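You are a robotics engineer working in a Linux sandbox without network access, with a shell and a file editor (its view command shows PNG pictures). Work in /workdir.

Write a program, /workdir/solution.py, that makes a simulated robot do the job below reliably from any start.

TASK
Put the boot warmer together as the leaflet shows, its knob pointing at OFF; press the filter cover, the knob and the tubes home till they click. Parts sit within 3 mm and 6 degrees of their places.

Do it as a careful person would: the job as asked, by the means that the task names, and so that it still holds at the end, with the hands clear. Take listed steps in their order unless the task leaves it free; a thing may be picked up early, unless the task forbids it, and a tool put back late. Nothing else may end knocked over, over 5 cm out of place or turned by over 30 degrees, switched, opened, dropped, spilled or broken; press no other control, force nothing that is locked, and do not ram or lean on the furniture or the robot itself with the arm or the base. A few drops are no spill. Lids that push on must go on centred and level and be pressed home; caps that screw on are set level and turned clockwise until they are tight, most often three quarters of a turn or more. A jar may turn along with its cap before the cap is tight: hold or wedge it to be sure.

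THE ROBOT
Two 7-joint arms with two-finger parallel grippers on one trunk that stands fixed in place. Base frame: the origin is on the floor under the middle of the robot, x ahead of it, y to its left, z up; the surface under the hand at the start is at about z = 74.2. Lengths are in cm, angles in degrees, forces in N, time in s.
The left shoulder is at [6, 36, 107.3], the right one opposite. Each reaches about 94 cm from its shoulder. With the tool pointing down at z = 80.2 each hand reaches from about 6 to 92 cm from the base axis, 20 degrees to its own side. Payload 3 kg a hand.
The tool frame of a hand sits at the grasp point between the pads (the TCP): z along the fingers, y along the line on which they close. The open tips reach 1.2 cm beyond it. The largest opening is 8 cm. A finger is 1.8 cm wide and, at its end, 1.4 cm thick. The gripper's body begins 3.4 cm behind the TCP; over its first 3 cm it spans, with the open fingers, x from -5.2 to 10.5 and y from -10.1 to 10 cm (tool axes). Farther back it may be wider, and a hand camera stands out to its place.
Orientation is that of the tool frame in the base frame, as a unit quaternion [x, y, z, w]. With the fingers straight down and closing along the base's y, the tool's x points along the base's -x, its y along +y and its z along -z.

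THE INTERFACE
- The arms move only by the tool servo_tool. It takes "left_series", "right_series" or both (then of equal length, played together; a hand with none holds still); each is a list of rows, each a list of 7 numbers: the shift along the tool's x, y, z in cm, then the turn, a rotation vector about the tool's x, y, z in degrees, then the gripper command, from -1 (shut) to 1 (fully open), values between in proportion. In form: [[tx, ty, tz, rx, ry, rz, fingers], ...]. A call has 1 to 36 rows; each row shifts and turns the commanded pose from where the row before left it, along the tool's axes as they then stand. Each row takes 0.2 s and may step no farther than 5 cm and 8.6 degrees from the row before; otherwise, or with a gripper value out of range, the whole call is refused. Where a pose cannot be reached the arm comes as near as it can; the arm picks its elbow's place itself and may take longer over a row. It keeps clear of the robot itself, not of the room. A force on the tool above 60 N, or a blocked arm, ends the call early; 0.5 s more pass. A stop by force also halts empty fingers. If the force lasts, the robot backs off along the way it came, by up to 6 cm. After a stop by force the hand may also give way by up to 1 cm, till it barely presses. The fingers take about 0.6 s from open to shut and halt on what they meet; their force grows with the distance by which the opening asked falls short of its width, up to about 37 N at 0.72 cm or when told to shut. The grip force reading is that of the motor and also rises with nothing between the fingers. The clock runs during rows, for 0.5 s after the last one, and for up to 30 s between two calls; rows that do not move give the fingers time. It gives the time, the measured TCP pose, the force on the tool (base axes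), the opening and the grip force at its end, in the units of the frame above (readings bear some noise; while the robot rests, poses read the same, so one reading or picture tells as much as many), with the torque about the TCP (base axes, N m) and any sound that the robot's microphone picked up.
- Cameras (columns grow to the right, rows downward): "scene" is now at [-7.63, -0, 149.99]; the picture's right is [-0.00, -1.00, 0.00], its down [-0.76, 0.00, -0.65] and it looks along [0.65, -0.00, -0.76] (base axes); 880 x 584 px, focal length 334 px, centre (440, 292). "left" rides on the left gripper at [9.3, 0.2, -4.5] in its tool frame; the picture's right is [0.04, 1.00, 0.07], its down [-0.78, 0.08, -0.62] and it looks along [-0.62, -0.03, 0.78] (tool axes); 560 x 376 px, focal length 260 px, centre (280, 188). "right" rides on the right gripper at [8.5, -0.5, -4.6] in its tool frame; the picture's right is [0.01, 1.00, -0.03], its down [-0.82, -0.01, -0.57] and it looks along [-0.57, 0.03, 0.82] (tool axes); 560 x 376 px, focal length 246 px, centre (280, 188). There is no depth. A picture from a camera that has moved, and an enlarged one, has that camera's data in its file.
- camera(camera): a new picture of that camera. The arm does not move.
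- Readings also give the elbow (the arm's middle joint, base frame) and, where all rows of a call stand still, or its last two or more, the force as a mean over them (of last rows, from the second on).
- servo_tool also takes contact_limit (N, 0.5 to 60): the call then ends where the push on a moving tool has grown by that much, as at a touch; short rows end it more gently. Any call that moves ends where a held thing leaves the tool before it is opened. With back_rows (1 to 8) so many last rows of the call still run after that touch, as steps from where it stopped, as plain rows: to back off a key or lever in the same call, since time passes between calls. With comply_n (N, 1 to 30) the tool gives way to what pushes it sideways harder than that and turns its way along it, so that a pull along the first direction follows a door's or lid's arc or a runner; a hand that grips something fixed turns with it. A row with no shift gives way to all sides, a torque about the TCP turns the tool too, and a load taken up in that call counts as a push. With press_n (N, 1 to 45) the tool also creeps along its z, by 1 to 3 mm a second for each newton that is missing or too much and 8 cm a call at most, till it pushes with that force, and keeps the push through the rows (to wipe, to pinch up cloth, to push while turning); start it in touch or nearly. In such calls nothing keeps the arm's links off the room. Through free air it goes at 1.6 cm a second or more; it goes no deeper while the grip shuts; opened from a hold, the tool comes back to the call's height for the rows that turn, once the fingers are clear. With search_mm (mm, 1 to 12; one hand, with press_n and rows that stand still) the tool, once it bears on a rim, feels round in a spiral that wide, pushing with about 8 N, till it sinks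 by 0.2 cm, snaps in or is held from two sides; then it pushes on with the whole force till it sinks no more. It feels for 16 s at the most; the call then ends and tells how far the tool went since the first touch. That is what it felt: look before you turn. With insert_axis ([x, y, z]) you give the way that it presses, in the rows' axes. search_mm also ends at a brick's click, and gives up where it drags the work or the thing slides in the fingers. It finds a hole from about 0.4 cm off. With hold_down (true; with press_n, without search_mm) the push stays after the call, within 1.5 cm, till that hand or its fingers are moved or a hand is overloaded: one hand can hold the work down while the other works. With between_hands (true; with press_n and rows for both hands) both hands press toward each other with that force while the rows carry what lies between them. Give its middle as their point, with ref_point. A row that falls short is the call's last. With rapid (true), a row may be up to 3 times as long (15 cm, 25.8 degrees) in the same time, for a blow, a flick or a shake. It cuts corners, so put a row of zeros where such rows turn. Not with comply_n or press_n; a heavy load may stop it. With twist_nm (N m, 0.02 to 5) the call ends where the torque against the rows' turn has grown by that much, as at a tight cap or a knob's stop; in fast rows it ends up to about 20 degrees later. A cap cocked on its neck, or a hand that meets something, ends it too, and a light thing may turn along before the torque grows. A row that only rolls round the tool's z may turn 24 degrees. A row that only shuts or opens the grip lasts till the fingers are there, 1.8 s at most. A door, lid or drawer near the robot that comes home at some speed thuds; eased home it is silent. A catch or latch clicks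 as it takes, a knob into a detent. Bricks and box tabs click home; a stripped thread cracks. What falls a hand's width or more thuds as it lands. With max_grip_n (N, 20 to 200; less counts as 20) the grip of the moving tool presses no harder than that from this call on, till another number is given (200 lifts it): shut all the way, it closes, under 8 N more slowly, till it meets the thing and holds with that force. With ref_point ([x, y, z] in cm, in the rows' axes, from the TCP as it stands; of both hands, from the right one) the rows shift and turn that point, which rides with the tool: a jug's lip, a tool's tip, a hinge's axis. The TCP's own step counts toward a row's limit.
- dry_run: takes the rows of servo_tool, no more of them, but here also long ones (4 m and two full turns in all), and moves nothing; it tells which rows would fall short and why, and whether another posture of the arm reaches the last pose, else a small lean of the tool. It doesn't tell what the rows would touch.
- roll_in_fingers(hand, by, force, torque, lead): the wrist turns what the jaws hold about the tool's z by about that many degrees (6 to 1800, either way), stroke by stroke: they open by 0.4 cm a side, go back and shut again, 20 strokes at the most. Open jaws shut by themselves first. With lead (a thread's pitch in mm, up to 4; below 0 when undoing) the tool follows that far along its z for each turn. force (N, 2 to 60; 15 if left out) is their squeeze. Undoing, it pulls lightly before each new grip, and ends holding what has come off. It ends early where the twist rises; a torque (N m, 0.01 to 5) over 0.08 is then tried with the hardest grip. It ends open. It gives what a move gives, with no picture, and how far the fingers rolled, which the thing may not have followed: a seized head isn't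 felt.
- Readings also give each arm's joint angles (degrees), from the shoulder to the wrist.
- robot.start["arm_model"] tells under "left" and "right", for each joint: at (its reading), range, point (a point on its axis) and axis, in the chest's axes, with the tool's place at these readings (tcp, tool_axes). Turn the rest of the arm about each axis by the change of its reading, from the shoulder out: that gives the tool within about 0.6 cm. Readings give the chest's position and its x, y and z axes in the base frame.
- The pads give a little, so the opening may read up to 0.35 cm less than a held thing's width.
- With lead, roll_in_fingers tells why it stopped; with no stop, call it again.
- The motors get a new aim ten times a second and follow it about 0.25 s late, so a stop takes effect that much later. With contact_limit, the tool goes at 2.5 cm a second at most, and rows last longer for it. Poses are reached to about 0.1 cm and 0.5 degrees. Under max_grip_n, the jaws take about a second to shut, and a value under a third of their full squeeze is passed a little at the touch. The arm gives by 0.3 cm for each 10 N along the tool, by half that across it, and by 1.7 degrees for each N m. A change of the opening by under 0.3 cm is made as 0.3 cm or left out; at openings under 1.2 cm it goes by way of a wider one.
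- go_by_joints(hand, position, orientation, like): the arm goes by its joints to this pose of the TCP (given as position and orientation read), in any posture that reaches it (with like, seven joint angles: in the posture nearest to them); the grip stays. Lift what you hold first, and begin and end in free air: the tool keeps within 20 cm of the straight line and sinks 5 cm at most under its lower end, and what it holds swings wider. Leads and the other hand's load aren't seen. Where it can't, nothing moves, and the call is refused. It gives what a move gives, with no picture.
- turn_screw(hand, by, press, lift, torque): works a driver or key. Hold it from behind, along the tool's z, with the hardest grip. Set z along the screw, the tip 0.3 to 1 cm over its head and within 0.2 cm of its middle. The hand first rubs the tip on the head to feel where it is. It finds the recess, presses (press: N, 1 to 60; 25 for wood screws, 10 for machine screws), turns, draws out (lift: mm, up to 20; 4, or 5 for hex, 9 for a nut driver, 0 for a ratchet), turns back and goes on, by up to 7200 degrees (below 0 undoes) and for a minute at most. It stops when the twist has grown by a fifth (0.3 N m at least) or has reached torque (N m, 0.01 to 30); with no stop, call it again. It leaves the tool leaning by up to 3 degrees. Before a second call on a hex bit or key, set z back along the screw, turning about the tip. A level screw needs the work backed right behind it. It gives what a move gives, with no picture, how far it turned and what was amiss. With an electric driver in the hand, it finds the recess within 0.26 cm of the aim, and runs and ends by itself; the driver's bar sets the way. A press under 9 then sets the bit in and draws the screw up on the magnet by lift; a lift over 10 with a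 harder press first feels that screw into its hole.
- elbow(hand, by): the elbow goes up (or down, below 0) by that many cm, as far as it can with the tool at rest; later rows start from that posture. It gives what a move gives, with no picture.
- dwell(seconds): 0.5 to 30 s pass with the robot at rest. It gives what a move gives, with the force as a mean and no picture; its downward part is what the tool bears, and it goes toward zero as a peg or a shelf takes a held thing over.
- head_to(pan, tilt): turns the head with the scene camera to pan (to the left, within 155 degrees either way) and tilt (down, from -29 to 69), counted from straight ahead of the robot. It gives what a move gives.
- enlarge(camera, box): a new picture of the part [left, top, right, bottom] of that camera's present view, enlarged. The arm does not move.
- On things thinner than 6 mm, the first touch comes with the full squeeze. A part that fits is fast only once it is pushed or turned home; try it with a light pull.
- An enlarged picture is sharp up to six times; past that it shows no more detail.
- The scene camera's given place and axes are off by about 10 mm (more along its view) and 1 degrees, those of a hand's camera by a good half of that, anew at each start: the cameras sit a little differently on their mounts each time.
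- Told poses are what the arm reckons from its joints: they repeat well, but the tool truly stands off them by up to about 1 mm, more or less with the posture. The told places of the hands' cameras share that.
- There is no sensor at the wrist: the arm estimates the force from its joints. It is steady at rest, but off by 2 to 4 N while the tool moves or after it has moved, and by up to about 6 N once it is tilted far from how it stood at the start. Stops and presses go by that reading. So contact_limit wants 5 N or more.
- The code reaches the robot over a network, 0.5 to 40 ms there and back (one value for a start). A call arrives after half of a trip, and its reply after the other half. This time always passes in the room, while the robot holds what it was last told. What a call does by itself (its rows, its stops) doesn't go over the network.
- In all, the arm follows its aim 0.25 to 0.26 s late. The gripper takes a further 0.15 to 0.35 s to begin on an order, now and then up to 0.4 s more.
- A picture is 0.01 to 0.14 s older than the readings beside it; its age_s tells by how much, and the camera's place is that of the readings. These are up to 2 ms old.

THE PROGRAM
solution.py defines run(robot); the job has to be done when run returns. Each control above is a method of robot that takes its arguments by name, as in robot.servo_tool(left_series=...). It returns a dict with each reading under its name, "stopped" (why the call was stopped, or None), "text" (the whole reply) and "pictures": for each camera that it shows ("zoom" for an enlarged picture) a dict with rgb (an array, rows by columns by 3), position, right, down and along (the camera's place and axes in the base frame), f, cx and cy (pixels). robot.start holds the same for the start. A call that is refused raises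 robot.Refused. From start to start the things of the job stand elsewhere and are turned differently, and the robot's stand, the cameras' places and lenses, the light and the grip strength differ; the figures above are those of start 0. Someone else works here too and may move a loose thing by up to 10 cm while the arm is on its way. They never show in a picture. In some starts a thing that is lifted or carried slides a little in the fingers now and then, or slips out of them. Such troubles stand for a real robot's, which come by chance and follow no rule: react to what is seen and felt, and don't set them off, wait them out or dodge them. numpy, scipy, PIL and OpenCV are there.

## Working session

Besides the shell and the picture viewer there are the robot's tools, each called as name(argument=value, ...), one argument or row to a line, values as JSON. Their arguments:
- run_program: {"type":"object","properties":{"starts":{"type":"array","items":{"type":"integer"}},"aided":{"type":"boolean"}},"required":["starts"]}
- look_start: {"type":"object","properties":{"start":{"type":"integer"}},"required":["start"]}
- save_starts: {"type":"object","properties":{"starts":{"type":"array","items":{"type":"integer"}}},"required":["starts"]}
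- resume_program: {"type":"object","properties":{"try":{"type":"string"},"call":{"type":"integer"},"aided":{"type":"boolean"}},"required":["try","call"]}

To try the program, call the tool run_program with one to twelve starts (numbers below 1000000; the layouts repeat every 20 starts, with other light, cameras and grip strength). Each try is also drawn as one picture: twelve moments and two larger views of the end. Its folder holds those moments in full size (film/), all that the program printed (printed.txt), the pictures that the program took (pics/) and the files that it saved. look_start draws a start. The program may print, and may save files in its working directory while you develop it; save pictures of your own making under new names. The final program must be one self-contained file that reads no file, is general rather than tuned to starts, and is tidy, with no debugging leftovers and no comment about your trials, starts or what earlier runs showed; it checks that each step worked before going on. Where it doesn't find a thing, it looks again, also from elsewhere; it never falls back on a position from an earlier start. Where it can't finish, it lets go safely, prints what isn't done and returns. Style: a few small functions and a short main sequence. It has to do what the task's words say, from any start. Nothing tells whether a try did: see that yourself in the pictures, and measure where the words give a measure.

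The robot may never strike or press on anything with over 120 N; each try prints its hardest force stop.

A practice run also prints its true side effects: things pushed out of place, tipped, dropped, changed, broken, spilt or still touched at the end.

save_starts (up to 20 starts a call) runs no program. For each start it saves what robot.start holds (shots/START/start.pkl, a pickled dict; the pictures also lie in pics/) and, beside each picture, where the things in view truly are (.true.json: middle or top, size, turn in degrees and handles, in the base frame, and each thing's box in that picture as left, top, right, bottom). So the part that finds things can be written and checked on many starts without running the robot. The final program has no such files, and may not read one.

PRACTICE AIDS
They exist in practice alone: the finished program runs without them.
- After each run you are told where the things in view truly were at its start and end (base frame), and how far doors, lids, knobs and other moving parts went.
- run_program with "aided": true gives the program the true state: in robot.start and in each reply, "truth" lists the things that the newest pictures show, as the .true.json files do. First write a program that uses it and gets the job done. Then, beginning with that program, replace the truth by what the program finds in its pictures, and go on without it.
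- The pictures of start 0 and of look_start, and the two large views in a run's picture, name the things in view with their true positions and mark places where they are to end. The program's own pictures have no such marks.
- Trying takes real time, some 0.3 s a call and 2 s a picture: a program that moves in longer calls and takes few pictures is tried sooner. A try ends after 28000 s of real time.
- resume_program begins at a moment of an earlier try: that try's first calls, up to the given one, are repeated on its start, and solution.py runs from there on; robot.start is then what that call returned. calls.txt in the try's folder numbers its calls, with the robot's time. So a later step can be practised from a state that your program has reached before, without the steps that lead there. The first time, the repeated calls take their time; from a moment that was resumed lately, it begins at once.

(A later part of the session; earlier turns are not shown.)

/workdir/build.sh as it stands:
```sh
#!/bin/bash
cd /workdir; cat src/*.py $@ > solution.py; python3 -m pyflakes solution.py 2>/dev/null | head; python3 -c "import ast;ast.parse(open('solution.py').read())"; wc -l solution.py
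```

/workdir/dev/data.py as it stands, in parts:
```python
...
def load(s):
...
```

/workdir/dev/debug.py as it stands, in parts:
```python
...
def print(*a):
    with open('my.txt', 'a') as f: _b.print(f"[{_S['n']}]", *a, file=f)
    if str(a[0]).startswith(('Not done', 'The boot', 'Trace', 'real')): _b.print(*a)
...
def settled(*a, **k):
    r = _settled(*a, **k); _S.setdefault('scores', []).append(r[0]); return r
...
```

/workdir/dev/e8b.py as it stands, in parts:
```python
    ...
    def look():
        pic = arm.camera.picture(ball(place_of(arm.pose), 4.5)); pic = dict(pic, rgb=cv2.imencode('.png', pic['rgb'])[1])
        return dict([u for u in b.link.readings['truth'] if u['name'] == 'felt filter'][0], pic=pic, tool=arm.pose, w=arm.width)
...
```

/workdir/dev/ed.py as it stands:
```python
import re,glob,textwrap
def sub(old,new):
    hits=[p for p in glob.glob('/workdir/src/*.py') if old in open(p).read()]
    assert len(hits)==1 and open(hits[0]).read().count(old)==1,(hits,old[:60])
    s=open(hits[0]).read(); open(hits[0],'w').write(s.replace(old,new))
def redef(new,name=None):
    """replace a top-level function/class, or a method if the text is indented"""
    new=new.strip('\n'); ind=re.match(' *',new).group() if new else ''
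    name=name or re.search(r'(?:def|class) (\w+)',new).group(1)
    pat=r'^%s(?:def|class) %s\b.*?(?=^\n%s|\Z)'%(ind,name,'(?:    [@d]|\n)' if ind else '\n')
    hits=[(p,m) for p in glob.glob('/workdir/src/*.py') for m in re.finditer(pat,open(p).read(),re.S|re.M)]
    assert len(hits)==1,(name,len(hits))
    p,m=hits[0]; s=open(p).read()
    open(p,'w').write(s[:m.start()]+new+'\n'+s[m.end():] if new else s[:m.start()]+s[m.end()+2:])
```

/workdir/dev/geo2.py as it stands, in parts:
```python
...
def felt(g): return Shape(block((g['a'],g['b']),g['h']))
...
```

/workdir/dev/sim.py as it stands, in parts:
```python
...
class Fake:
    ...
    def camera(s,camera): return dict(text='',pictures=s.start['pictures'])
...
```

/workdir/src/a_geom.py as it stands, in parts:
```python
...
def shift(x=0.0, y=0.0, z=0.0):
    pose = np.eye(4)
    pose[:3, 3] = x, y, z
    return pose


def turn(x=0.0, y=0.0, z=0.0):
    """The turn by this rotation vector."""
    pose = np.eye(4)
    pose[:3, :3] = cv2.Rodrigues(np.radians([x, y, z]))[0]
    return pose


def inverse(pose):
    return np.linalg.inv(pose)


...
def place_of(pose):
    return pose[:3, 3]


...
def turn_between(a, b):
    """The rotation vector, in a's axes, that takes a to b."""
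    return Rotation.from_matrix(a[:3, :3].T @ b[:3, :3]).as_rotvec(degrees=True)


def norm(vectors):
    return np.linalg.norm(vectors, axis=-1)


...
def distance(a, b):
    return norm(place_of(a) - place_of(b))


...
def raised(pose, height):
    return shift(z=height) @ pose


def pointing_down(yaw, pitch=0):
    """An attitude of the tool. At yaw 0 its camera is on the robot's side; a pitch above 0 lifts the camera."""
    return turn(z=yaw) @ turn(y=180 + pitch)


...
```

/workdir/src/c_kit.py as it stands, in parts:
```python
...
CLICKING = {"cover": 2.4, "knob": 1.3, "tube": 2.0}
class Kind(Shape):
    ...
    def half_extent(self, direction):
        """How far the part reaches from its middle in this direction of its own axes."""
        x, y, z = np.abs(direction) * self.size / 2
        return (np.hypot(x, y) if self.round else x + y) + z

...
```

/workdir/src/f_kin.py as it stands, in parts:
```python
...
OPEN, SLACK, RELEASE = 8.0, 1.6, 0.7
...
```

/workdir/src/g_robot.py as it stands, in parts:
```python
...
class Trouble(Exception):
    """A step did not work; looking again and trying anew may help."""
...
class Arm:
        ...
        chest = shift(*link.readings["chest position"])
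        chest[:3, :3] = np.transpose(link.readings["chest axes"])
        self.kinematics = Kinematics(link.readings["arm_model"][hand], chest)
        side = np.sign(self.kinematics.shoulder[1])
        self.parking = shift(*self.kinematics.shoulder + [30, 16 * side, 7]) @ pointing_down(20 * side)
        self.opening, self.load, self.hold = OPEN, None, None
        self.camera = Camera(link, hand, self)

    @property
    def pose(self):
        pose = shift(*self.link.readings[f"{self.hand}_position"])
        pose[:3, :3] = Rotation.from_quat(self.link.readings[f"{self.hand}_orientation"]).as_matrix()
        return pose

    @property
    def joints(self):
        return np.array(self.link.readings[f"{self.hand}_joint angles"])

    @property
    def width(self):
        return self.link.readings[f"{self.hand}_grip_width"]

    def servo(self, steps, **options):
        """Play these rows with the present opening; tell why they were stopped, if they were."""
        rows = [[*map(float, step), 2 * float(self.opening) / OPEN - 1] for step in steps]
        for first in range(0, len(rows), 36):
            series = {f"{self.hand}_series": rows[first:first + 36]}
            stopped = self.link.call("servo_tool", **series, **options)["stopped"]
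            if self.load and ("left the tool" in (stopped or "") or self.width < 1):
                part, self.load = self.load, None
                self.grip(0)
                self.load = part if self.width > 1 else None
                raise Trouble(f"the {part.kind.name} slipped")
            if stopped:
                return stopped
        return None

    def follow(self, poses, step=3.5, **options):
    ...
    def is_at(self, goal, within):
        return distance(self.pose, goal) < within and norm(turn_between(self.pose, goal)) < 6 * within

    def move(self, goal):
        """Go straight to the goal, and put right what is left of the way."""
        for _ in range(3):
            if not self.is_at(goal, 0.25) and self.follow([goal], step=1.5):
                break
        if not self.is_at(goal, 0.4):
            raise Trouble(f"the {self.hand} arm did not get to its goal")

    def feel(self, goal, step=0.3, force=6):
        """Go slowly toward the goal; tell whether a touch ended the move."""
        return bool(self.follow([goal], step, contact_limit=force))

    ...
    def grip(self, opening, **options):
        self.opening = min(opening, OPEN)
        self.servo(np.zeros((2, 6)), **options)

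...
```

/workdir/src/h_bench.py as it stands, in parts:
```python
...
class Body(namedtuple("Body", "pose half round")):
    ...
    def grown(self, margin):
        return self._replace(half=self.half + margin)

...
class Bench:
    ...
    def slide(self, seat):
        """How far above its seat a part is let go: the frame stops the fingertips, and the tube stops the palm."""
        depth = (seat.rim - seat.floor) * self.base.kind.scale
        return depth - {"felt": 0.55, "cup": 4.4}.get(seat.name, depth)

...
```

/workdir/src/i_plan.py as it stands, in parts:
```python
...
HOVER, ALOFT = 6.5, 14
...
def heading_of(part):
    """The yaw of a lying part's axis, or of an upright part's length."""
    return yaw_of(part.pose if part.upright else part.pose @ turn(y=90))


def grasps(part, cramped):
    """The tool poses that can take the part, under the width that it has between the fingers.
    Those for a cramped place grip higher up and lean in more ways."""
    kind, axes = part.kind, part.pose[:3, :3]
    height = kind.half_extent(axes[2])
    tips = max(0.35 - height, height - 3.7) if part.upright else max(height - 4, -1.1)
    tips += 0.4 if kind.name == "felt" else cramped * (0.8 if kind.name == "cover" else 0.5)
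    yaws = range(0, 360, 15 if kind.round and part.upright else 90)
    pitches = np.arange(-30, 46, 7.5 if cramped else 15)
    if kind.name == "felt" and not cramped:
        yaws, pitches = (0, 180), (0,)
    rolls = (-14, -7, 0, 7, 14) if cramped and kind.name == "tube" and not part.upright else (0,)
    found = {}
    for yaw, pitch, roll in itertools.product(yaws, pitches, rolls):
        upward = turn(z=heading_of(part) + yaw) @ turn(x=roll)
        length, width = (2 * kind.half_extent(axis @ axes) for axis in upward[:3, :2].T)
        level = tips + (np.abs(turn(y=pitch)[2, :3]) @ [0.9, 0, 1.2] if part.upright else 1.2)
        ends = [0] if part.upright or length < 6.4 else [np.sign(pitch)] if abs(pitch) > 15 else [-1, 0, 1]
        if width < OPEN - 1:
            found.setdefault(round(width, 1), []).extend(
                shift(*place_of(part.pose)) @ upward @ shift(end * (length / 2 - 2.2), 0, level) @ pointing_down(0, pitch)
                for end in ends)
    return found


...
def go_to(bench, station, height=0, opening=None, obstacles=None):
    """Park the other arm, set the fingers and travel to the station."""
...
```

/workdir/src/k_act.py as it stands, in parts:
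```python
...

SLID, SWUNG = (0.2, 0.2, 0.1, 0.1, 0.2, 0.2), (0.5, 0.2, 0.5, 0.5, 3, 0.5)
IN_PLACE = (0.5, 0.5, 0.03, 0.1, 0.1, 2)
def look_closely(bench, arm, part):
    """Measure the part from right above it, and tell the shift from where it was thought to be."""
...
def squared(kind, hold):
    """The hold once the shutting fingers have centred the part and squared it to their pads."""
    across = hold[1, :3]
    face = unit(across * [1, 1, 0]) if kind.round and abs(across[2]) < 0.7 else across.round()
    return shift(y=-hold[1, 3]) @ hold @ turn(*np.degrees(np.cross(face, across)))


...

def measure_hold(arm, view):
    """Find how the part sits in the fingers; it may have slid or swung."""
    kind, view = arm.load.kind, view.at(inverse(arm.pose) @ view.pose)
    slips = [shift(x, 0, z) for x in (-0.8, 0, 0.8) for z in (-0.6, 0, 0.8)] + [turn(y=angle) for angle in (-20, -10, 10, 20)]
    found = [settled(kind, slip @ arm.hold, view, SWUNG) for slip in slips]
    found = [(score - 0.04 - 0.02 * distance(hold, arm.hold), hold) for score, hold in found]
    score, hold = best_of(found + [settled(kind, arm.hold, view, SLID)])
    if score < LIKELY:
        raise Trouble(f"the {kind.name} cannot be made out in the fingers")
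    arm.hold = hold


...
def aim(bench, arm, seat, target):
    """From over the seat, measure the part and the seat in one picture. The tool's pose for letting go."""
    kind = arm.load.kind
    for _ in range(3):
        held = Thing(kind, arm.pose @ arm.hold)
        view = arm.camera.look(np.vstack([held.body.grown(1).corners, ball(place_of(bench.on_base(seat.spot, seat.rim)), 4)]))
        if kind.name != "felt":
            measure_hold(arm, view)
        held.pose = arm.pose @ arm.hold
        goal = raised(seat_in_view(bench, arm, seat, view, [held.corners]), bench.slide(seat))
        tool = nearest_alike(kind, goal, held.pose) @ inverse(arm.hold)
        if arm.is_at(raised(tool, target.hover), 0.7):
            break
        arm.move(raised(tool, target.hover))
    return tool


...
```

View /tmp/v.png

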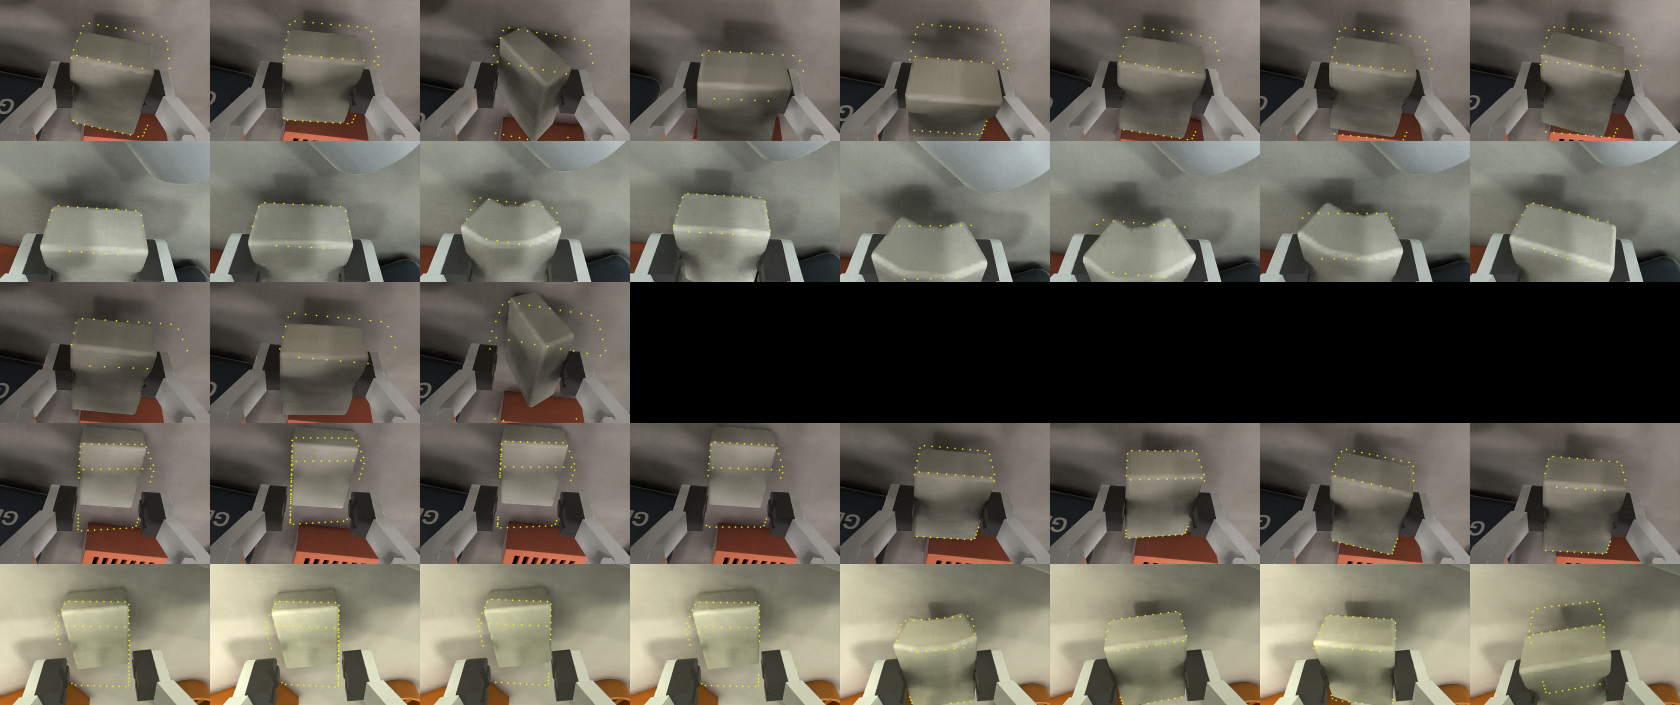

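```bash
cd /workdir/dev && python3 - <<'EOF'
from ed import *
redef('''
def grasps(part, cramped):
    """The tool poses that can take the part, under the width that it has between the fingers.
    Those for a cramped place grip higher up and lean in more ways."""
    kind, axes = part.kind, part.pose[:3, :3]
    height, middle = kind.half_extent(axes[2]), shift(*place_of(part.pose)) @ turn(z=heading_of(part))
    if part.buckles:
        return {kind.size[1]: [middle @ turn(z=yaw) @ shift(0.35, 0, kind.middle[2] + 0.3) @ pointing_down(0, pitch)
                               for yaw in (0, 180) for pitch in np.arange(-30, 31, 7.5)]}
    tips = max(0.35 - height, height - 3.7) if part.upright else max(height - 4, -1.1)
    tips += cramped * (0.8 if kind.name == "cover" else 0.5)
    yaws = range(0, 360, 15 if kind.round and part.upright else 90)
    rolls = (-14, -7, 0, 7, 14) if cramped and kind.name == "tube" and not part.upright else (0,)
    found = {}
    for yaw, pitch, roll in itertools.product(yaws, np.arange(-30, 46, 7.5 if cramped else 15), rolls):
        frame = middle @ turn(z=yaw) @ turn(x=roll)
        length, width = (2 * kind.half_extent(axis @ axes) for axis in frame[:3, :2].T)
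        level = tips + (np.abs(turn(y=pitch)[2, :3]) @ [0.9, 0, 1.2] if part.upright else 1.2)
        ends = [0] if part.upright or length < 6.4 else [np.sign(pitch)] if abs(pitch) > 15 else [-1, 0, 1]
        if width < OPEN - 1:
            found.setdefault(round(width, 1), []).extend(
                frame @ shift(end * (length / 2 - 2.2), 0, level) @ pointing_down(0, pitch) for end in ends)
    return found
''')
sub('''    @property
    def body(self):''','''    @property
    def buckles(self):
        """Whether it would buckle in a firm grip from above."""
        return self.kind.name == "felt" and self.upright

    @property
    def body(self):''')
sub('{"felt": 0.55, "cup": 4.4}','{"felt": 0.35, "cup": 4.4}')
sub('''SLID, SWUNG = (0.2, 0.2, 0.1, 0.1, 0.2, 0.2), (0.5, 0.2, 0.5, 0.5, 3, 0.5)''','''SLID, SWUNG, ARCHED = (0.2, 0.2, 0.1, 0.1, 0.2, 0.2), (0.5, 0.2, 0.5, 0.5, 3, 0.5), (0.03, 0.15, 0.5, 5, 1, 2)''')
sub('''    found = [settled(kind, slip @ arm.hold, view, SWUNG) for slip in slips]
''','''    found = [settled(kind, slip @ arm.hold, view, ARCHED if arm.load.buckles else SWUNG) for slip in slips]
''')
sub("settled(kind, arm.hold, view, SLID)","settled(kind, arm.hold, view, ARCHED if arm.load.buckles else SLID)")
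sub('''        if kind.name != "felt":
            measure_hold(arm, view)
''','''        measure_hold(arm, view)
''')
redef('''
def clasp(arm, part, width):
    arm.grip(0, max_grip_n=200 if part.kind.name in CLICKING else 20)
    if abs(arm.width - width) > 0.8:
        raise Trouble(f"the fingers missed the {part.kind.name}")
    arm.load, arm.hold = part, squared(part.kind, inverse(arm.pose) @ part.pose)


def pinch(arm, felt, width):
    """Lift the felt a little in a pinch so light that it only arches, and see that it hangs level."""
    arm.grip(width + 0.2, max_grip_n=200)
    arm.grip(width - 0.125)
    expected = squared(felt.kind, inverse(arm.pose) @ raised(felt.pose, 0.4))
    arm.load, arm.hold = felt, expected
    arm.follow([raised(arm.pose, 1)], step=0.4)
    measure_hold(arm, arm.camera.look(felt.body.grown(2).corners))
    if distance(arm.hold, expected) > 0.65 or norm(turn_between(arm.hold, expected)) > 7:
        raise Trouble("the felt does not hang level in the fingers")


def pick(bench, plan):
    arm, part = plan.pick.arm, plan.part
    go_to(bench, plan.pick, HOVER, opening=plan.width + SLACK)
    tool = look_closely(bench, arm, part) @ plan.pick.tool
    try:
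        arm.move(raised(tool, HOVER - 1))
        if arm.feel(tool, step=0.5, force=8) and not arm.is_at(tool, 0.3):
            raise Trouble(f"the hand met something over the {part.kind.name}")
        (pinch if part.buckles else clasp)(arm, part, plan.width)
        bench.parts.remove(part)
    except Trouble:
        arm.load = None
        arm.grip(max(plan.width + SLACK, arm.width + RELEASE))
        raise
    finally:
        arm.move(raised(tool, HOVER))
''','pick')
sub('''                self.grip(0)
                self.load = part if self.width > 1 else None
''','''                self.grip(self.opening)
                self.load = part if self.width > self.opening + 1 else None
''')
EOF
python3 t6.py 0 4 7 | cut -c1-150 & python3 t6.py 12 13 18 3| cut -c1-150; wait
```

```text
0 feL2/8 coR4/0 knL4/0 noL2/15(moved [58.5 32. ]->[78.1 -3.7] t0) tuR8/45 tuL15/33 cuR2/0 cuL2/0 noR0/0 noR2/15 [15s max 6]
4 tuL0/0(moved [69.5 10.6]->[ 48.6 -18.6] t0) feL4/23 coR4/0 knR6/30 tuL0/0 tuL8/45 cuR2/0 cuR2/0 noR0/0 noL0/0 [8s max 3]
7 feL5/30 coL4/0 knR4/0 tuL8/45 tuR8/45 cuL2/0 cuR3/15 noR0/0 noR1/0 [10s max 5]
12 noL0/0(moved [55.9 34.9]->[49.4  2.9] t0) feL2/0 coR5/15 knL3/0 tuL15/17 tuR15/47 cuL2/0 cuR2/0 noL0/0 noL0/0 [18s max 9]
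13 feL3/7 coR4/0 knL3/0 noL0/0(moved [74.8  6.5]->[46.7 -0.7] t0) tuR9/30 tuL10/15 cuR2/0 cuL2/0 noL0/0 noL0/0 [16s max 5]
18 noR0/0(moved [ 60.  -26.3]->[43.2 12.2] t0) feR0/0 noL1/0(moved [72.2 11.6]->[ 57.2 -21.8] t0) coL9/22 knL4/0 tuR8/45 tuR8/45 cuR2/0 cuL2/0 noR0/0 
3 feL3/15 coR4/0 knR4/0 cuR5/15(moved [ 80.8 -25.4]->[ 46.4 -16.6] t0) noR1/0(moved [ 81.  -12.4]->[48.4 -0.6] t0) tuR8/45 tuL11/15 cuR2/0 cuR2/0 noR0
```

```bash
cd /workdir && ./build.sh dev/debug.py && cat > dev/sum.sh <<'EOF'
#!/bin/bash
# short digest of runs
for d in /workdir/runs/$1*; do echo "== $(basename $d)"; python3 - $d <<'PY'
import re,sys
out=[]
for l in open(sys.argv[1]+'/my.txt'):
    l=l.rstrip(); m=re.match(r'\[(\d+)\] +(.*)',l)
    if not m: out.append('\n'+l); continue
    n,t=m.groups()
    if t.startswith('PICK'): w=t.split(); out.append(f"{n}:{w[1][:3]}{w[2][0].upper()}{w[6]}"+('>away' if 'AWAY' in t else ''))
    elif t.startswith('PUSH'): out.append(f"{n}:{t}")
    elif t.startswith('Setback'): out.append(f"\n  !{n} {t[9:110]}\n")
    elif t.startswith('inspect'): out.append('ok' if 'True' in t else '')
    elif t.startswith('look_round') and 'missing [] bad []' not in t:
        s=re.sub(r" tilt.*?'|'| clutter.*|missing \[\] | bad \[\]","",t[11:])[:90]
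        key=re.sub(r'[-\d. ]','',s)
        if key!=globals().get('last'): out.append(f"<{n} {s}>")
        last=key
    elif t.startswith('! ') and 'snap' not in t: out.append(f"({n} {t[2:].split(' pos')[0]})")
    elif t.startswith(('Not done','The boot','real','Trace')): out.append(f"{n} "+t[:120])
print(' '.join(out))
PY
done
EOF
chmod +x dev/sum.sh
```

```text
1835 solution.py
```

run_program(
  starts=[7,9,10,11],
  aided=true,
)

```text
start 7: the program ran to its end; ended at 691 s after 161 calls; force stops 0; side effects: none; picture: runs/024_start7/film.png
truly, at the start (base frame, cm): boot warmer base middle [67.6, 0.8, 77.8], turned -132.0 degrees; felt filter middle [46.0, 10.5, 75.1], turned 57.0 degrees; drip cup middle [48.0, -6.3, 75.0], turned 148.0 degrees; nozzle middle [54.3, 7.9, 77.7], turned -36.0 degrees; drip cup middle [67.1, -21.5, 75.0], turned -24.0 degrees; nozzle middle [60.7, -23.1, 77.7], turned 7.0 degrees; filter cover middle [65.6, 28.9, 75.3], turned 140.0 degrees; timer knob middle [76.2, -18.6, 75.1], turned -98.0 degrees; air tube middle [53.3, 28.4, 75.9], turned -92.0 degrees; air tube middle [49.7, -20.9, 75.9], turned 142.0 degrees; worn sole brush middle [66.0, 40.8, 76.3], turned -107.0 degrees; leaflet middle [95.5, 1.8, 86.9], turned -95.0 degrees
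truly, at the end (base frame, cm): boot warmer base middle [67.6, 0.9, 77.8], turned -131.0 degrees; felt filter middle [67.7, 6.5, 80.1], turned 48.0 degrees; drip cup middle [48.0, -6.3, 75.0], turned 148.0 degrees; nozzle middle [54.3, 7.9, 77.7], turned -36.0 degrees; drip cup middle [75.7, 22.9, 75.0], turned 125.0 degrees; nozzle middle [63.6, 20.9, 77.7], turned -40.0 degrees; filter cover middle [67.7, 6.5, 80.3], turned 48.0 degrees; timer knob middle [81.6, -14.3, 75.1], turned -93.0 degrees; air tube middle [53.3, 28.4, 75.9], turned -92.0 degrees; air tube middle [49.7, -20.9, 75.9], turned 142.0 degrees; thumb nut middle [52.4, 62.8, 77.7], turned -102.0 degrees; boot scraper middle [61.9, 60.7, 79.0], turned -102.0 degrees
truly, parts that move: light switch rocker turns from -7 (shut) to 7 (open) degrees: 7 at the start, 7 to 7 on the way, 7 at the end
Not done: a knob is not fitted; a tube is not fitted; a tube is not fitted; a cup is not fitted; a cup is not fitted; a nozzle is not fitted; a nozzle is not fitted.
real 710 s, cpu 398

start 9: the program ran to its end; ended at 908 s after 378 calls; force stops 0; side effects: none; picture: runs/024_start9/film.png
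truly, at the start (base frame, cm): boot warmer base middle [57.1, -9.2, 77.5], turned 6.0 degrees; felt filter middle [48.0, 14.3, 74.8], turned 111.0 degrees; drip cup middle [59.9, 5.6, 74.7], turned 51.0 degrees; nozzle middle [70.5, 18.4, 77.4], turned -91.0 degrees; drip cup middle [38.1, -10.5, 74.7], turned -94.0 degrees; nozzle middle [38.0, -19.8, 77.4], turned 52.0 degrees; filter cover middle [46.1, 3.0, 75.0], turned 43.0 degrees; timer knob middle [60.6, -34.1, 74.8], turned -140.0 degrees; air tube middle [49.5, 22.7, 75.6], turned 177.0 degrees; air tube middle [44.7, -27.9, 75.6], turned -1.0 degrees; worn sole brush middle [59.0, 31.3, 76.0], turned -92.0 degrees; thumb nut middle [61.4, 47.8, 77.4], turned -105.0 degrees; boot scraper middle [51.9, 50.3, 78.7], turned -105.0 degrees; new sole brush middle [51.9, 50.3, 76.8], turned -105.0 degrees; leaflet middle [84.8, 50.9, 88.1], turned -91.0 degrees; thumb nut middle [42.3, 52.8, 77.4], turned -105.0 degrees
truly, at the end (base frame, cm): boot warmer base middle [57.1, -9.2, 77.5], turned 6.0 degrees; felt filter middle [53.1, -13.3, 79.9], turned 6.0 degrees; drip cup middle [50.7, -6.3, 82.0], turned 21.0 degrees; nozzle middle [50.7, -6.3, 95.8], turned -128.0 degrees; drip cup middle [62.8, -5.0, 82.0], turned -122.0 degrees; nozzle middle [62.9, -5.1, 95.8], turned 55.0 degrees; filter cover middle [53.1, -13.4, 80.2], turned 6.0 degrees; timer knob middle [62.5, -12.6, 79.9], turned 10.0 degrees; air tube middle [62.9, -5.0, 86.4], turned -84.0 degrees; air tube middle [50.7, -6.3, 86.4], turned -84.0 degrees; thumb nut middle [42.3, 52.8, 77.4], turned -105.0 degrees; boot scraper middle [51.9, 50.3, 78.7], turned -105.0 degrees; new sole brush middle [51.9, 50.3, 76.8], turned -105.0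 degrees; thumb nut middle [61.4, 47.8, 77.4], turned -105.0 degrees
truly, parts that move: light switch rocker turns from -7 (shut) to 7 (open) degrees: 7 at the start, 7 to 7 on the way, 7 at the end
Not done: the tube clicked, but does not look as if it sat right.
real 647 s, cpu 102

start 10: the program ran to its end; ended at 434 s after 171 calls; force stops 0; side effects: none; picture: runs/024_start10/film.png
truly, at the start (base frame, cm): boot warmer base middle [58.7, 2.0, 78.9], turned -81.0 degrees; felt filter middle [43.7, 14.3, 75.9], turned -158.0 degrees; drip cup middle [62.9, -24.3, 75.8], turned -117.0 degrees; nozzle middle [65.1, 21.7, 78.8], turned 94.0 degrees; drip cup middle [38.1, -23.0, 75.8], turned 81.0 degrees; nozzle middle [41.9, 4.7, 78.8], turned 89.0 degrees; filter cover middle [53.7, 20.5, 76.2], turned -73.0 degrees; timer knob middle [49.2, -18.0, 75.9], turned -71.0 degrees; air tube middle [48.8, 31.5, 76.9], turned -83.0 degrees; air tube middle [62.5, -17.0, 82.9], turned 38.0 degrees; worn sole brush middle [60.0, 41.3, 77.0], turned -102.0 degrees; leaflet middle [86.0, -2.7, 88.3], turned -84.0 degrees; boot scraper middle [63.1, 58.3, 79.7], turned -93.0 degrees; new sole brush middle [63.1, 58.3, 77.8], turned -93.0 degrees; thumb nut middle [53.5, 58.9, 78.3], turned -93.0 degrees; thumb nut middle [72.7, 57.8, 78.3], turned -93.0 degrees
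truly, at the end (base frame, cm): boot warmer base middle [58.7, 2.0, 78.9], turned -81.0 degrees; felt filter middle [45.5, 12.6, 75.9], turned -166.0 degrees; drip cup middle [62.9, -24.3, 75.8], turned -117.0 degrees; nozzle middle [65.1, 21.7, 78.8], turned 94.0 degrees; drip cup middle [38.1, -23.0, 75.8], turned 81.0 degrees; nozzle middle [74.7, 28.1, 78.8], turned 179.0 degrees; filter cover middle [53.7, 20.5, 76.2], turned -73.0 degrees; timer knob middle [49.2, -18.0, 75.9], turned -71.0 degrees; air tube middle [48.8, 31.5, 76.9], turned -83.0 degrees; air tube middle [62.5, -17.0, 82.9], turned 38.0 degrees; thumb nut middle [53.5, 58.9, 78.3], turned -93.0 degrees; boot scraper middle [63.1, 58.3, 79.7], turned -93.0 degrees
Not done: a felt is not fitted; a cover is not fitted; a knob is not fitted; a tube is not fitted; a tube is not fitted; a cup is not fitted; a cup is not fitted; a nozzle is not fitted; a nozzle is not fitted.
real 283 s, cpu 59

start 11: the program ran to its end; ended at 300 s after 106 calls; force stops 0; side effects: warmer filter is still touched; picture: runs/024_start11/film.png
truly, at the start (base frame, cm): boot warmer base middle [66.8, 5.0, 77.9], turned -165.0 degrees; felt filter middle [59.4, -25.4, 75.3], turned -159.0 degrees; drip cup middle [55.4, 18.6, 75.2], turned -115.0 degrees; nozzle middle [46.9, 13.9, 77.8], turned 34.0 degrees; drip cup middle [75.8, -11.0, 75.2], turned 9.0 degrees; nozzle middle [67.9, -29.9, 77.8], turned -135.0 degrees; filter cover middle [58.8, -8.7, 75.5], turned -9.0 degrees; timer knob middle [58.0, -33.4, 75.3], turned -2.0 degrees; air tube middle [72.8, 21.2, 76.1], turned 61.0 degrees; air tube middle [79.1, -26.4, 76.1], turned -174.0 degrees; worn sole brush middle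 [56.2, 30.1, 76.5], turned -76.0 degrees; boot scraper middle [52.6, 50.1, 79.1], turned -87.0 degrees; thumb nut middle [43.1, 49.5, 77.8], turned -87.0 degrees; new sole brush middle [52.6, 50.1, 77.2], turned -87.0 degrees; thumb nut middle [62.0, 50.6, 77.8], turned -87.0 degrees
truly, at the end (base frame, cm): boot warmer base middle [66.8, 5.0, 77.9], turned -165.0 degrees; felt filter middle [35.8, -52.0, 113.7], turned 160.0 degrees; drip cup middle [55.4, 18.6, 75.2], turned -115.0 degrees; nozzle middle [46.9, 13.9, 77.8], turned 34.0 degrees; drip cup middle [75.8, -11.0, 75.2], turned 9.0 degrees; nozzle middle [67.9, -29.9, 77.8], turned -135.0 degrees; filter cover middle [58.8, -8.7, 75.5], turned -9.0 degrees; timer knob middle [58.0, -33.4, 75.3], turned -2.0 degrees; air tube middle [72.8, 21.2, 76.1], turned 61.0 degrees; air tube middle [79.1, -26.4, 76.1], turned -174.0 degrees; thumb nut middle [43.1, 49.5, 77.8], turned -87.0 degrees; boot scraper middle [52.6, 50.1, 79.1], turned -87.0 degrees; new sole brush middle [52.6, 50.1, 77.2], turned -87.0 degrees; thumb nut middle [62.0, 50.6, 77.8], turned -87.0 degrees
Not done: a felt is not fitted; a cover is not fitted; a knob is not fitted; a tube is not fitted; a tube is not fitted; a cup is not fitted; a cup is not fitted; a nozzle is not fitted; a nozzle is not fitted.
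real 238 s, cpu 64
```

```bash
cd /workdir && dev/sum.sh 024
```

```text
== 024_start10
46:felR0 
  !57 the felt does not hang level in the fingers.
 61:felR0 
  !74 the felt cannot be made out in the fingers.
 82:felR0 
  !93 the felt cannot be made out in the fingers.
 97:nozL0>away 110:felR0 
  !121 the felt does not hang level in the fingers.
 125:felR0 
  !137 the felt cannot be made out in the fingers.
 140:felR0 
  !151 the felt does not hang level in the fingers.
 155:felR0 
  !167 the felt does not hang level in the fingers.
 171 Not done: a felt is not fitted; a cover is not fitted; a knob is not fitted; a tube is not fitted; a tube is not fitted; 171 real 283 s, cpu 59
== 024_start11
45:felR0 
  !55 the felt does not hang level in the fingers.
 57:felR0 
  !67 the felt cannot be made out in the fingers.
 70:felR0 
  !81 the felt cannot be made out in the fingers.
 88:felR0 
  !99 the felt cannot be made out in the fingers.
 106 Not done: a felt is not fitted; a cover is not fitted; a knob is not fitted; a tube is not fitted; a tube is not fitted; 106 real 238 s, cpu 64
== 024_start7
43:felL30 ok 64:covL0 (71 servo_tool l {} stopped in row 8 (left hand): the held thing left the tool ['heard: thud']) 
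  !72 the cover slipped.
 74:covL0 ok 93:cupL45>away 109:nozL15>away 124:PUSH knob [1.59 2.54 0.  ] 132:PUSH knob [2.86 0.89 0.  ] 140:PUSH knob [1.97 2.26 0.  ] 149:PUSH knob [2.65 1.4  0.  ] 
  !159 no way was found to take the knob.
 
  !160 no way was found to take the knob.
 161 Not done: a knob is not fitted; a tube is not fitted; a tube is not fitted; a cup is not fitted; a cup is not fitted; a  161 real 710 s, cpu 398
== 024_start9
45:felR0 
  !56 the felt does not hang level in the fingers.
 59:felR0 
  !70 the felt does not hang level in the fingers.
 73:felR0 
  !84 the felt does not hang level in the fingers.
 87:felR0 
  !99 the felt does not hang level in the fingers.
 102:felR0 
  !114 the felt does not hang level in the fingers.
 118:felR0 ok 142:covL0 ok 161:knoR0  
  !190 the knob does not sit right.
 192:knoR0 (208 servo_tool r {'press_n': 10, 'search_mm': 4} ht hand): it sank and bears again, or is held from two sides [])  
  !224 the knob does not sit right.
 226:knoR0 ok 245:tubR45 ok 272:tubR45 ok 297:cupL0 ok 313:cupL0 
  !321 the fingers missed the cup.
 325:cupL0 ok 341:nozL0 ok 358:nozL0 ok 378 Not done: the tube clicked, but does not look as if it sat right. 378 real 647 s, cpu 102
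```

```bash
cd /workdir && for s in 10 11; do grep "hold\|close" runs/024_start$s/my.txt | cut -c1-130; echo; done;  grep "hold\|close\|lowered\|inspect\|seat \|snap" runs/024_start9/my.txt | cut -c1-130 | head -44
```

```text
[49]  close s0.84 moved [-0.06 -0.01  0.  ] err [-0.11  0.08  0.02] tilt 0.0/0 yaw -0.1
[55]  hold s0.54 w 3.71 slid [-0.81  0.07  0.31] [-0.45 -0.48  2.13] err [ 0.63  0.26 -0.48] tilt 0.6/1 yaw -2.1
[65]  close s0.85 moved [-0.24  0.05  0.  ] err [-0.14  0.04  0.02] tilt 0.0/0 yaw -0.7
[71]  hold s0.48 w 3.64 slid [-0.01  0.07  0.06] [-1.06 -1.62 -0.41] err [-0.15 -0.   -1.17] tilt 2.1/2 yaw 0.8
[74]  hold s0.33 w 3.64 slid [0. 0. 0.] [0. 0. 0.] err [-0.01 -0.16 -1.24] tilt 0.3/4 yaw 0.2
[85]  close s0.86 moved [-0.14  0.    0.  ] err [-0.11  0.06  0.04] tilt 0.3/0 yaw 0.4
[91]  hold s0.19 w 3.67 slid [0. 0. 0.] [0. 0. 0.] err [-0.19  0.26  0.47] tilt 0.3/72 yaw 8.3
[99]  close s0.97 moved [-0.05 -0.1   0.  ] err [-0.02  0.03 -0.01] tilt 0.0/0
[113]  close s0.80 moved [ 0.01 -0.07  0.  ] err [-0.   -0.03  0.02] tilt 0.0/0 yaw 0.1
[119]  hold s0.43 w 3.67 slid [-0.8  -0.03  0.1 ] [-1.02 -1.34 -0.04] err [-0.77 -0.1  -0.33] tilt 1.6/1 yaw 0.2
[129]  close s0.83 moved [ 0.29 -0.07  0.  ] err [-0.02 -0.    0.02] tilt 0.0/0 yaw -0.7
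[135]  hold s0.35 w 3.67 slid [0. 0. 0.] [0. 0. 0.] err [ 0.02  0.06 -0.34] tilt 0.1/1 yaw 0.3
[143]  close s0.79 moved [-0.02 -0.08  0.  ] err [-0.08  0.03  0.02] tilt 0.0/0 yaw -0.3
[149]  hold s0.52 w 3.67 slid [-0.81 -0.2   0.21] [-0.11  0.22 -0.79] err [-0.81  0.07 -0.52] tilt 0.6/2 yaw 0.5
[159]  close s0.78 moved [-0.08 -0.07  0.  ] err [-0.09 -0.02  0.02] tilt 0.0/0 yaw -0.4
[165]  hold s0.42 w 3.67 slid [-0.78 -0.18  0.07] [-2.09 -1.26 -1.93] err [-0.9   0.12 -0.4 ] tilt 2.3/1 yaw 1.4

[47]  close s0.83 moved [ 0.12 -0.03  0.  ] err [-0.11 -0.08  0.01] tilt 0.0/0 yaw -0.5
[53]  hold s0.58 w 3.31 slid [-0.13 -0.02 -0.28] [-0.75 -9.48  0.06] err [-0.02 -0.09  0.51] tilt 9.5/0 yaw 0.4
[59]  close s0.80 moved [-0.11 -0.08  0.  ] err [-0.12 -0.07  0.01] tilt 0.0/0 yaw -0.5
[65]  hold s0.16 w 3.31 slid [0. 0. 0.] [0. 0. 0.] err [-0.09 -0.04  0.27] tilt 0.1/0 yaw 0.1
[72]  close s0.84 moved [-0.07 -0.02  0.  ] err [-0.09  0.01  0.01] tilt 0.0/0 yaw 0.4
[78]  hold s0.64 w 3.31 slid [-0.03 -0.02 -0.02] [-1.12  1.21 -0.04] err [-0.08 -0.08  0.23] tilt 1.4/0 yaw 0.1
[81]  hold s0.07 w 3.31 slid [0. 0. 0.] [0. 0. 0.] err [-0.07 -0.07  0.21] tilt 0.1/1 yaw -0.5
[90]  close s0.82 moved [-0.   -0.02  0.  ] err [-0.07 -0.03  0.01] tilt 0.2/0 yaw 0.2
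[96]  hold s0.61 w 3.12 slid [-0.02  0.01 -0.23] [-1.76  1.17  0.11] err [-0.05 -0.02  0.26] tilt 1.9/3 yaw -0.2
[99]  hold s0.13 w 3.12 slid [0. 0. 0.] [0. 0. 0.] err [-0.13 -0.03  0.23] tilt 0.2/2 yaw -0.6

[48]  close s0.86 moved [0.27 0.08 0.  ] err [ 0.07 -0.1   0.02] tilt 0.0/0 yaw 0.2
[54]  hold s0.43 w 3.41 slid [-0.81  0.03 -0.07] [-0.64 -0.43  0.36] err [-0.22  0.64 -0.22] tilt 0.6/1 yaw -0.3
[62]  close s0.83 moved [ 0.16 -0.11  0.  ] err [ 0.04 -0.01  0.02] tilt 0.0/0 yaw -0.6
[68]  hold s0.63 w 3.41 slid [-0.8   0.05 -0.09] [ 0.12 -0.19  0.23] err [-0.28  0.62 -0.24] tilt 0.1/2 yaw -0.0
[76]  close s0.84 moved [ 0.09 -0.24  0.  ] err [ 0.03 -0.05  0.02] tilt 0.0/0 yaw 0.2
[82]  hold s0.59 w 3.41 slid [-0.8   0.05 -0.1 ] [-1.01 -0.24  0.36] err [-0.28  0.61 -0.25] tilt 1.2/2 yaw 0.2
[91]  close s0.82 moved [ 0.03 -0.2   0.  ] err [ 0.06 -0.05  0.02] tilt 0.0/0 yaw 0.4
[97]  hold s0.46 w 3.41 slid [-0.81  0.03 -0.02] [-1.11 -0.48  0.45] err [-0.25  0.63 -0.21] tilt 1.4/1 yaw 0.0
[106]  close s0.83 moved [ 0.1  -0.06  0.  ] err [ 0.06 -0.01  0.02] tilt 0.0/0 yaw 0.6
[112]  hold s0.53 w 3.41 slid [-0.8   0.05 -0.14] [ 0.11 -0.3   0.26] err [-0.24  0.62 -0.25] tilt 0.3/2 yaw -0.7
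[121]  close s0.82 moved [ 0.09 -0.1   0.  ] err [ 0.05 -0.01  0.02] tilt 0.0/0 yaw 0.1
[127]  hold s0.52 w 3.41 slid [-0.   -0.08 -0.59] [ 0.68  0.03 -0.58] err [ 0.13 -0.06  0.41] tilt 0.5/1 yaw 0.7
[130]  hold s0.46 w 3.41 slid [ 0.02 -0.01  0.33] [-0.51  9.94 -0.  ] err [-0.06 -0.17 -0.  ] tilt 10.0/1 yaw 0.2
[130]  seat s0.86 (array([ 0.02, -0.03, -0.01]), array([ 0.07,  0.04, -0.08]))
[132]  hold s0.48 w 3.41 slid [-0.18  0.03 -0.5 ] [ -0.03 -20.12   0.39] err [ 0.04 -0.09  0.37] tilt 20.0/9 yaw 0.4
[132]  seat s0.84 (array([ 0.05, -0.02, -0.03]), array([ 0.08,  0.01, -0.06]))
[134]  hold s0.69 w 3.41 slid [ 0.   -0.   -0.02] [-0.24 -0.13  0.16] err [ 0.19 -0.14  0.55] tilt 0.4/11 yaw -0.2
[134]  seat s0.89 (array([ 0.03, -0.02, -0.01]), array([ 0.03,  0.02, -0.09]))
[136]  lowered [0.06 0.04 0.92]
[140]  seat s0.78 (array([ 0.03, -0.03, -0.03]), array([ 0.11,  0.  , -0.02]))
[140]  inspect s0.95  True err [-0.06 -0.03  0.03] tilt 0.0/0 yaw 0.0
[144]  close s0.96 moved [ 0.03 -0.03  0.  ] err [-0.07 -0.16  0.06] tilt 0.0/0 yaw -0.2
[150]  hold s0.97 w 6.92 slid [-0.05 -0.08  0.08] [ 0.01 -0.1  -0.03] err [-0.15 -0.19  0.01] tilt 0.3/0 yaw 0.2
[150]  seat s0.84 (array([-0.13, -0.05,  0.01]), array([ 0.07,  0.15, -0.1 ]))
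[152] ! servo_tool l {'contact_limit': 6} hand): the force on the tool changed by as much as was asked ['heard: snap'] pos [53.03,
[153]  lowered [ 0.03 -0.05 -0.06]
[158]  seat s0.83 (array([-0.12, -0.09,  0.01]), array([ 0.1 ,  0.18, -0.09]))
[158]  inspect s0.98 clicked True err [-0.06 -0.03 -0.03] tilt 0.0/0 yaw 0.0
[163]  close s0.69 moved [ 0.07 -0.06  0.  ] err [ 0.07 -0.02  0.01] tilt 0.0/0 yaw 0.6
[169]  hold s0.79 w 2.67 slid [-0.02 -0.06 -0.01] [-0.06  0.01 35.01] err [-0.01  0.13  0.03] tilt 0.1/0 yaw -34.7
[169]  seat s0.68 (array([-0.05,  0.07,  0.01]), array([-0.01,  0.  , -0.93]))
[171]  hold s0.86 w 2.67 slid [ 0.    0.04 -0.  ] [-0.01  0.01  7.21] err [-0.05  0.04  0.09] tilt 0.2/0 yaw -41.4
[171]  seat s0.63 (array([-0.01,  0.08, -0.04]), array([ 0.01,  0.01, -0.09]))
[173]  hold s0.90 w 2.67 slid [ 0.01 -0.03  0.  ] [ 0.01 -0.   -4.29] err [-0.03  0.02  0.11] tilt 0.3/0 yaw -36.8
[173]  seat s0.69 (array([-0.01,  0.08, -0.03]), array([ 0.01, -0.01,  0.  ]))
[176]  lowered [0.02 0.02 0.04]
[190]  seat s0.78 (array([0.12, 0.04, 0.  ]), array([ 0.04,  0.01, -0.03]))
[190]  inspect s0.85  False err [ 0.06 -0.01  0.17] tilt 1.3/0 yaw -0.3
[194]  close s0.86 moved [-0.03  0.   -0.04] err [ 0.03 -0.01  0.12] tilt 1.0/0 yaw -0.4
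[200]  hold s0.85 w 2.72 slid [ 0.14 -0.04 -0.1 ] [-3.12 -1.57 76.86] err [-0.05 -0.11  0.26] tilt 2.0/1 yaw -76.8
[200]  seat s0.83 (array([ 0.1 , -0.01, -0.  ]), array([ 0.04, -0.  ,  0.18]))
[202]  hold s0.79 w 2.72 slid [-0.45 -0.05  0.37] [  0.15   5.45 -68.38] err [-0.03  0.34 -0.2 ] tilt 6.2/3 yaw -8.7
[202]  seat s0.85 (array([0.11, 0.04, 0.01]), array([ 0.02,  0.06, -0.06]))
[204]  hold s0.84 w 2.72 slid [ 0.08  0.   -0.01] [ 4.11  0.03 80.17] err [ 0.19  0.08 -0.14] tilt 0.3/4 yaw -89.1
```

```bash
cd /workdir/dev && python3 lg.py 024_start9:54,68,169,200 024_start10:71,135 024_start11:65,81,99; tail -12 ../runs/024_start11/mycalls.txt | cut -c1-170
```

```text
[95] t=265.7 servo_tool r {}  [] pos [59.41, -25.5, 77.46] F [0.2, -1.3, 1.2] w 3.12
[96] t=None enlarge right
[97] t=267.1 servo_tool r {}  [] pos [59.34, -25.51, 82.92] F [1.6, -2.6, 1.8] w 3.12
[98] t=273.3 servo_tool r {}  [] pos [70.43, 9.66, 85.94] F [1.7, 0.5, 1.3] w 3.12
[99] t=None enlarge right
[100] t=282.0 servo_tool r {}  [] pos [53.25, -45.86, 115.85] F [0.8, 2.7, 0.9] w 3.12
[101] t=285.2 servo_tool r {}  [] pos [35.98, -51.99, 114.44] F [1.8, 0.2, 1.7] w 3.12
[102] t=None enlarge scene
[103] t=None enlarge scene
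[104] t=None enlarge scene
[105] t=None enlarge scene
[106] t=None enlarge scene
```

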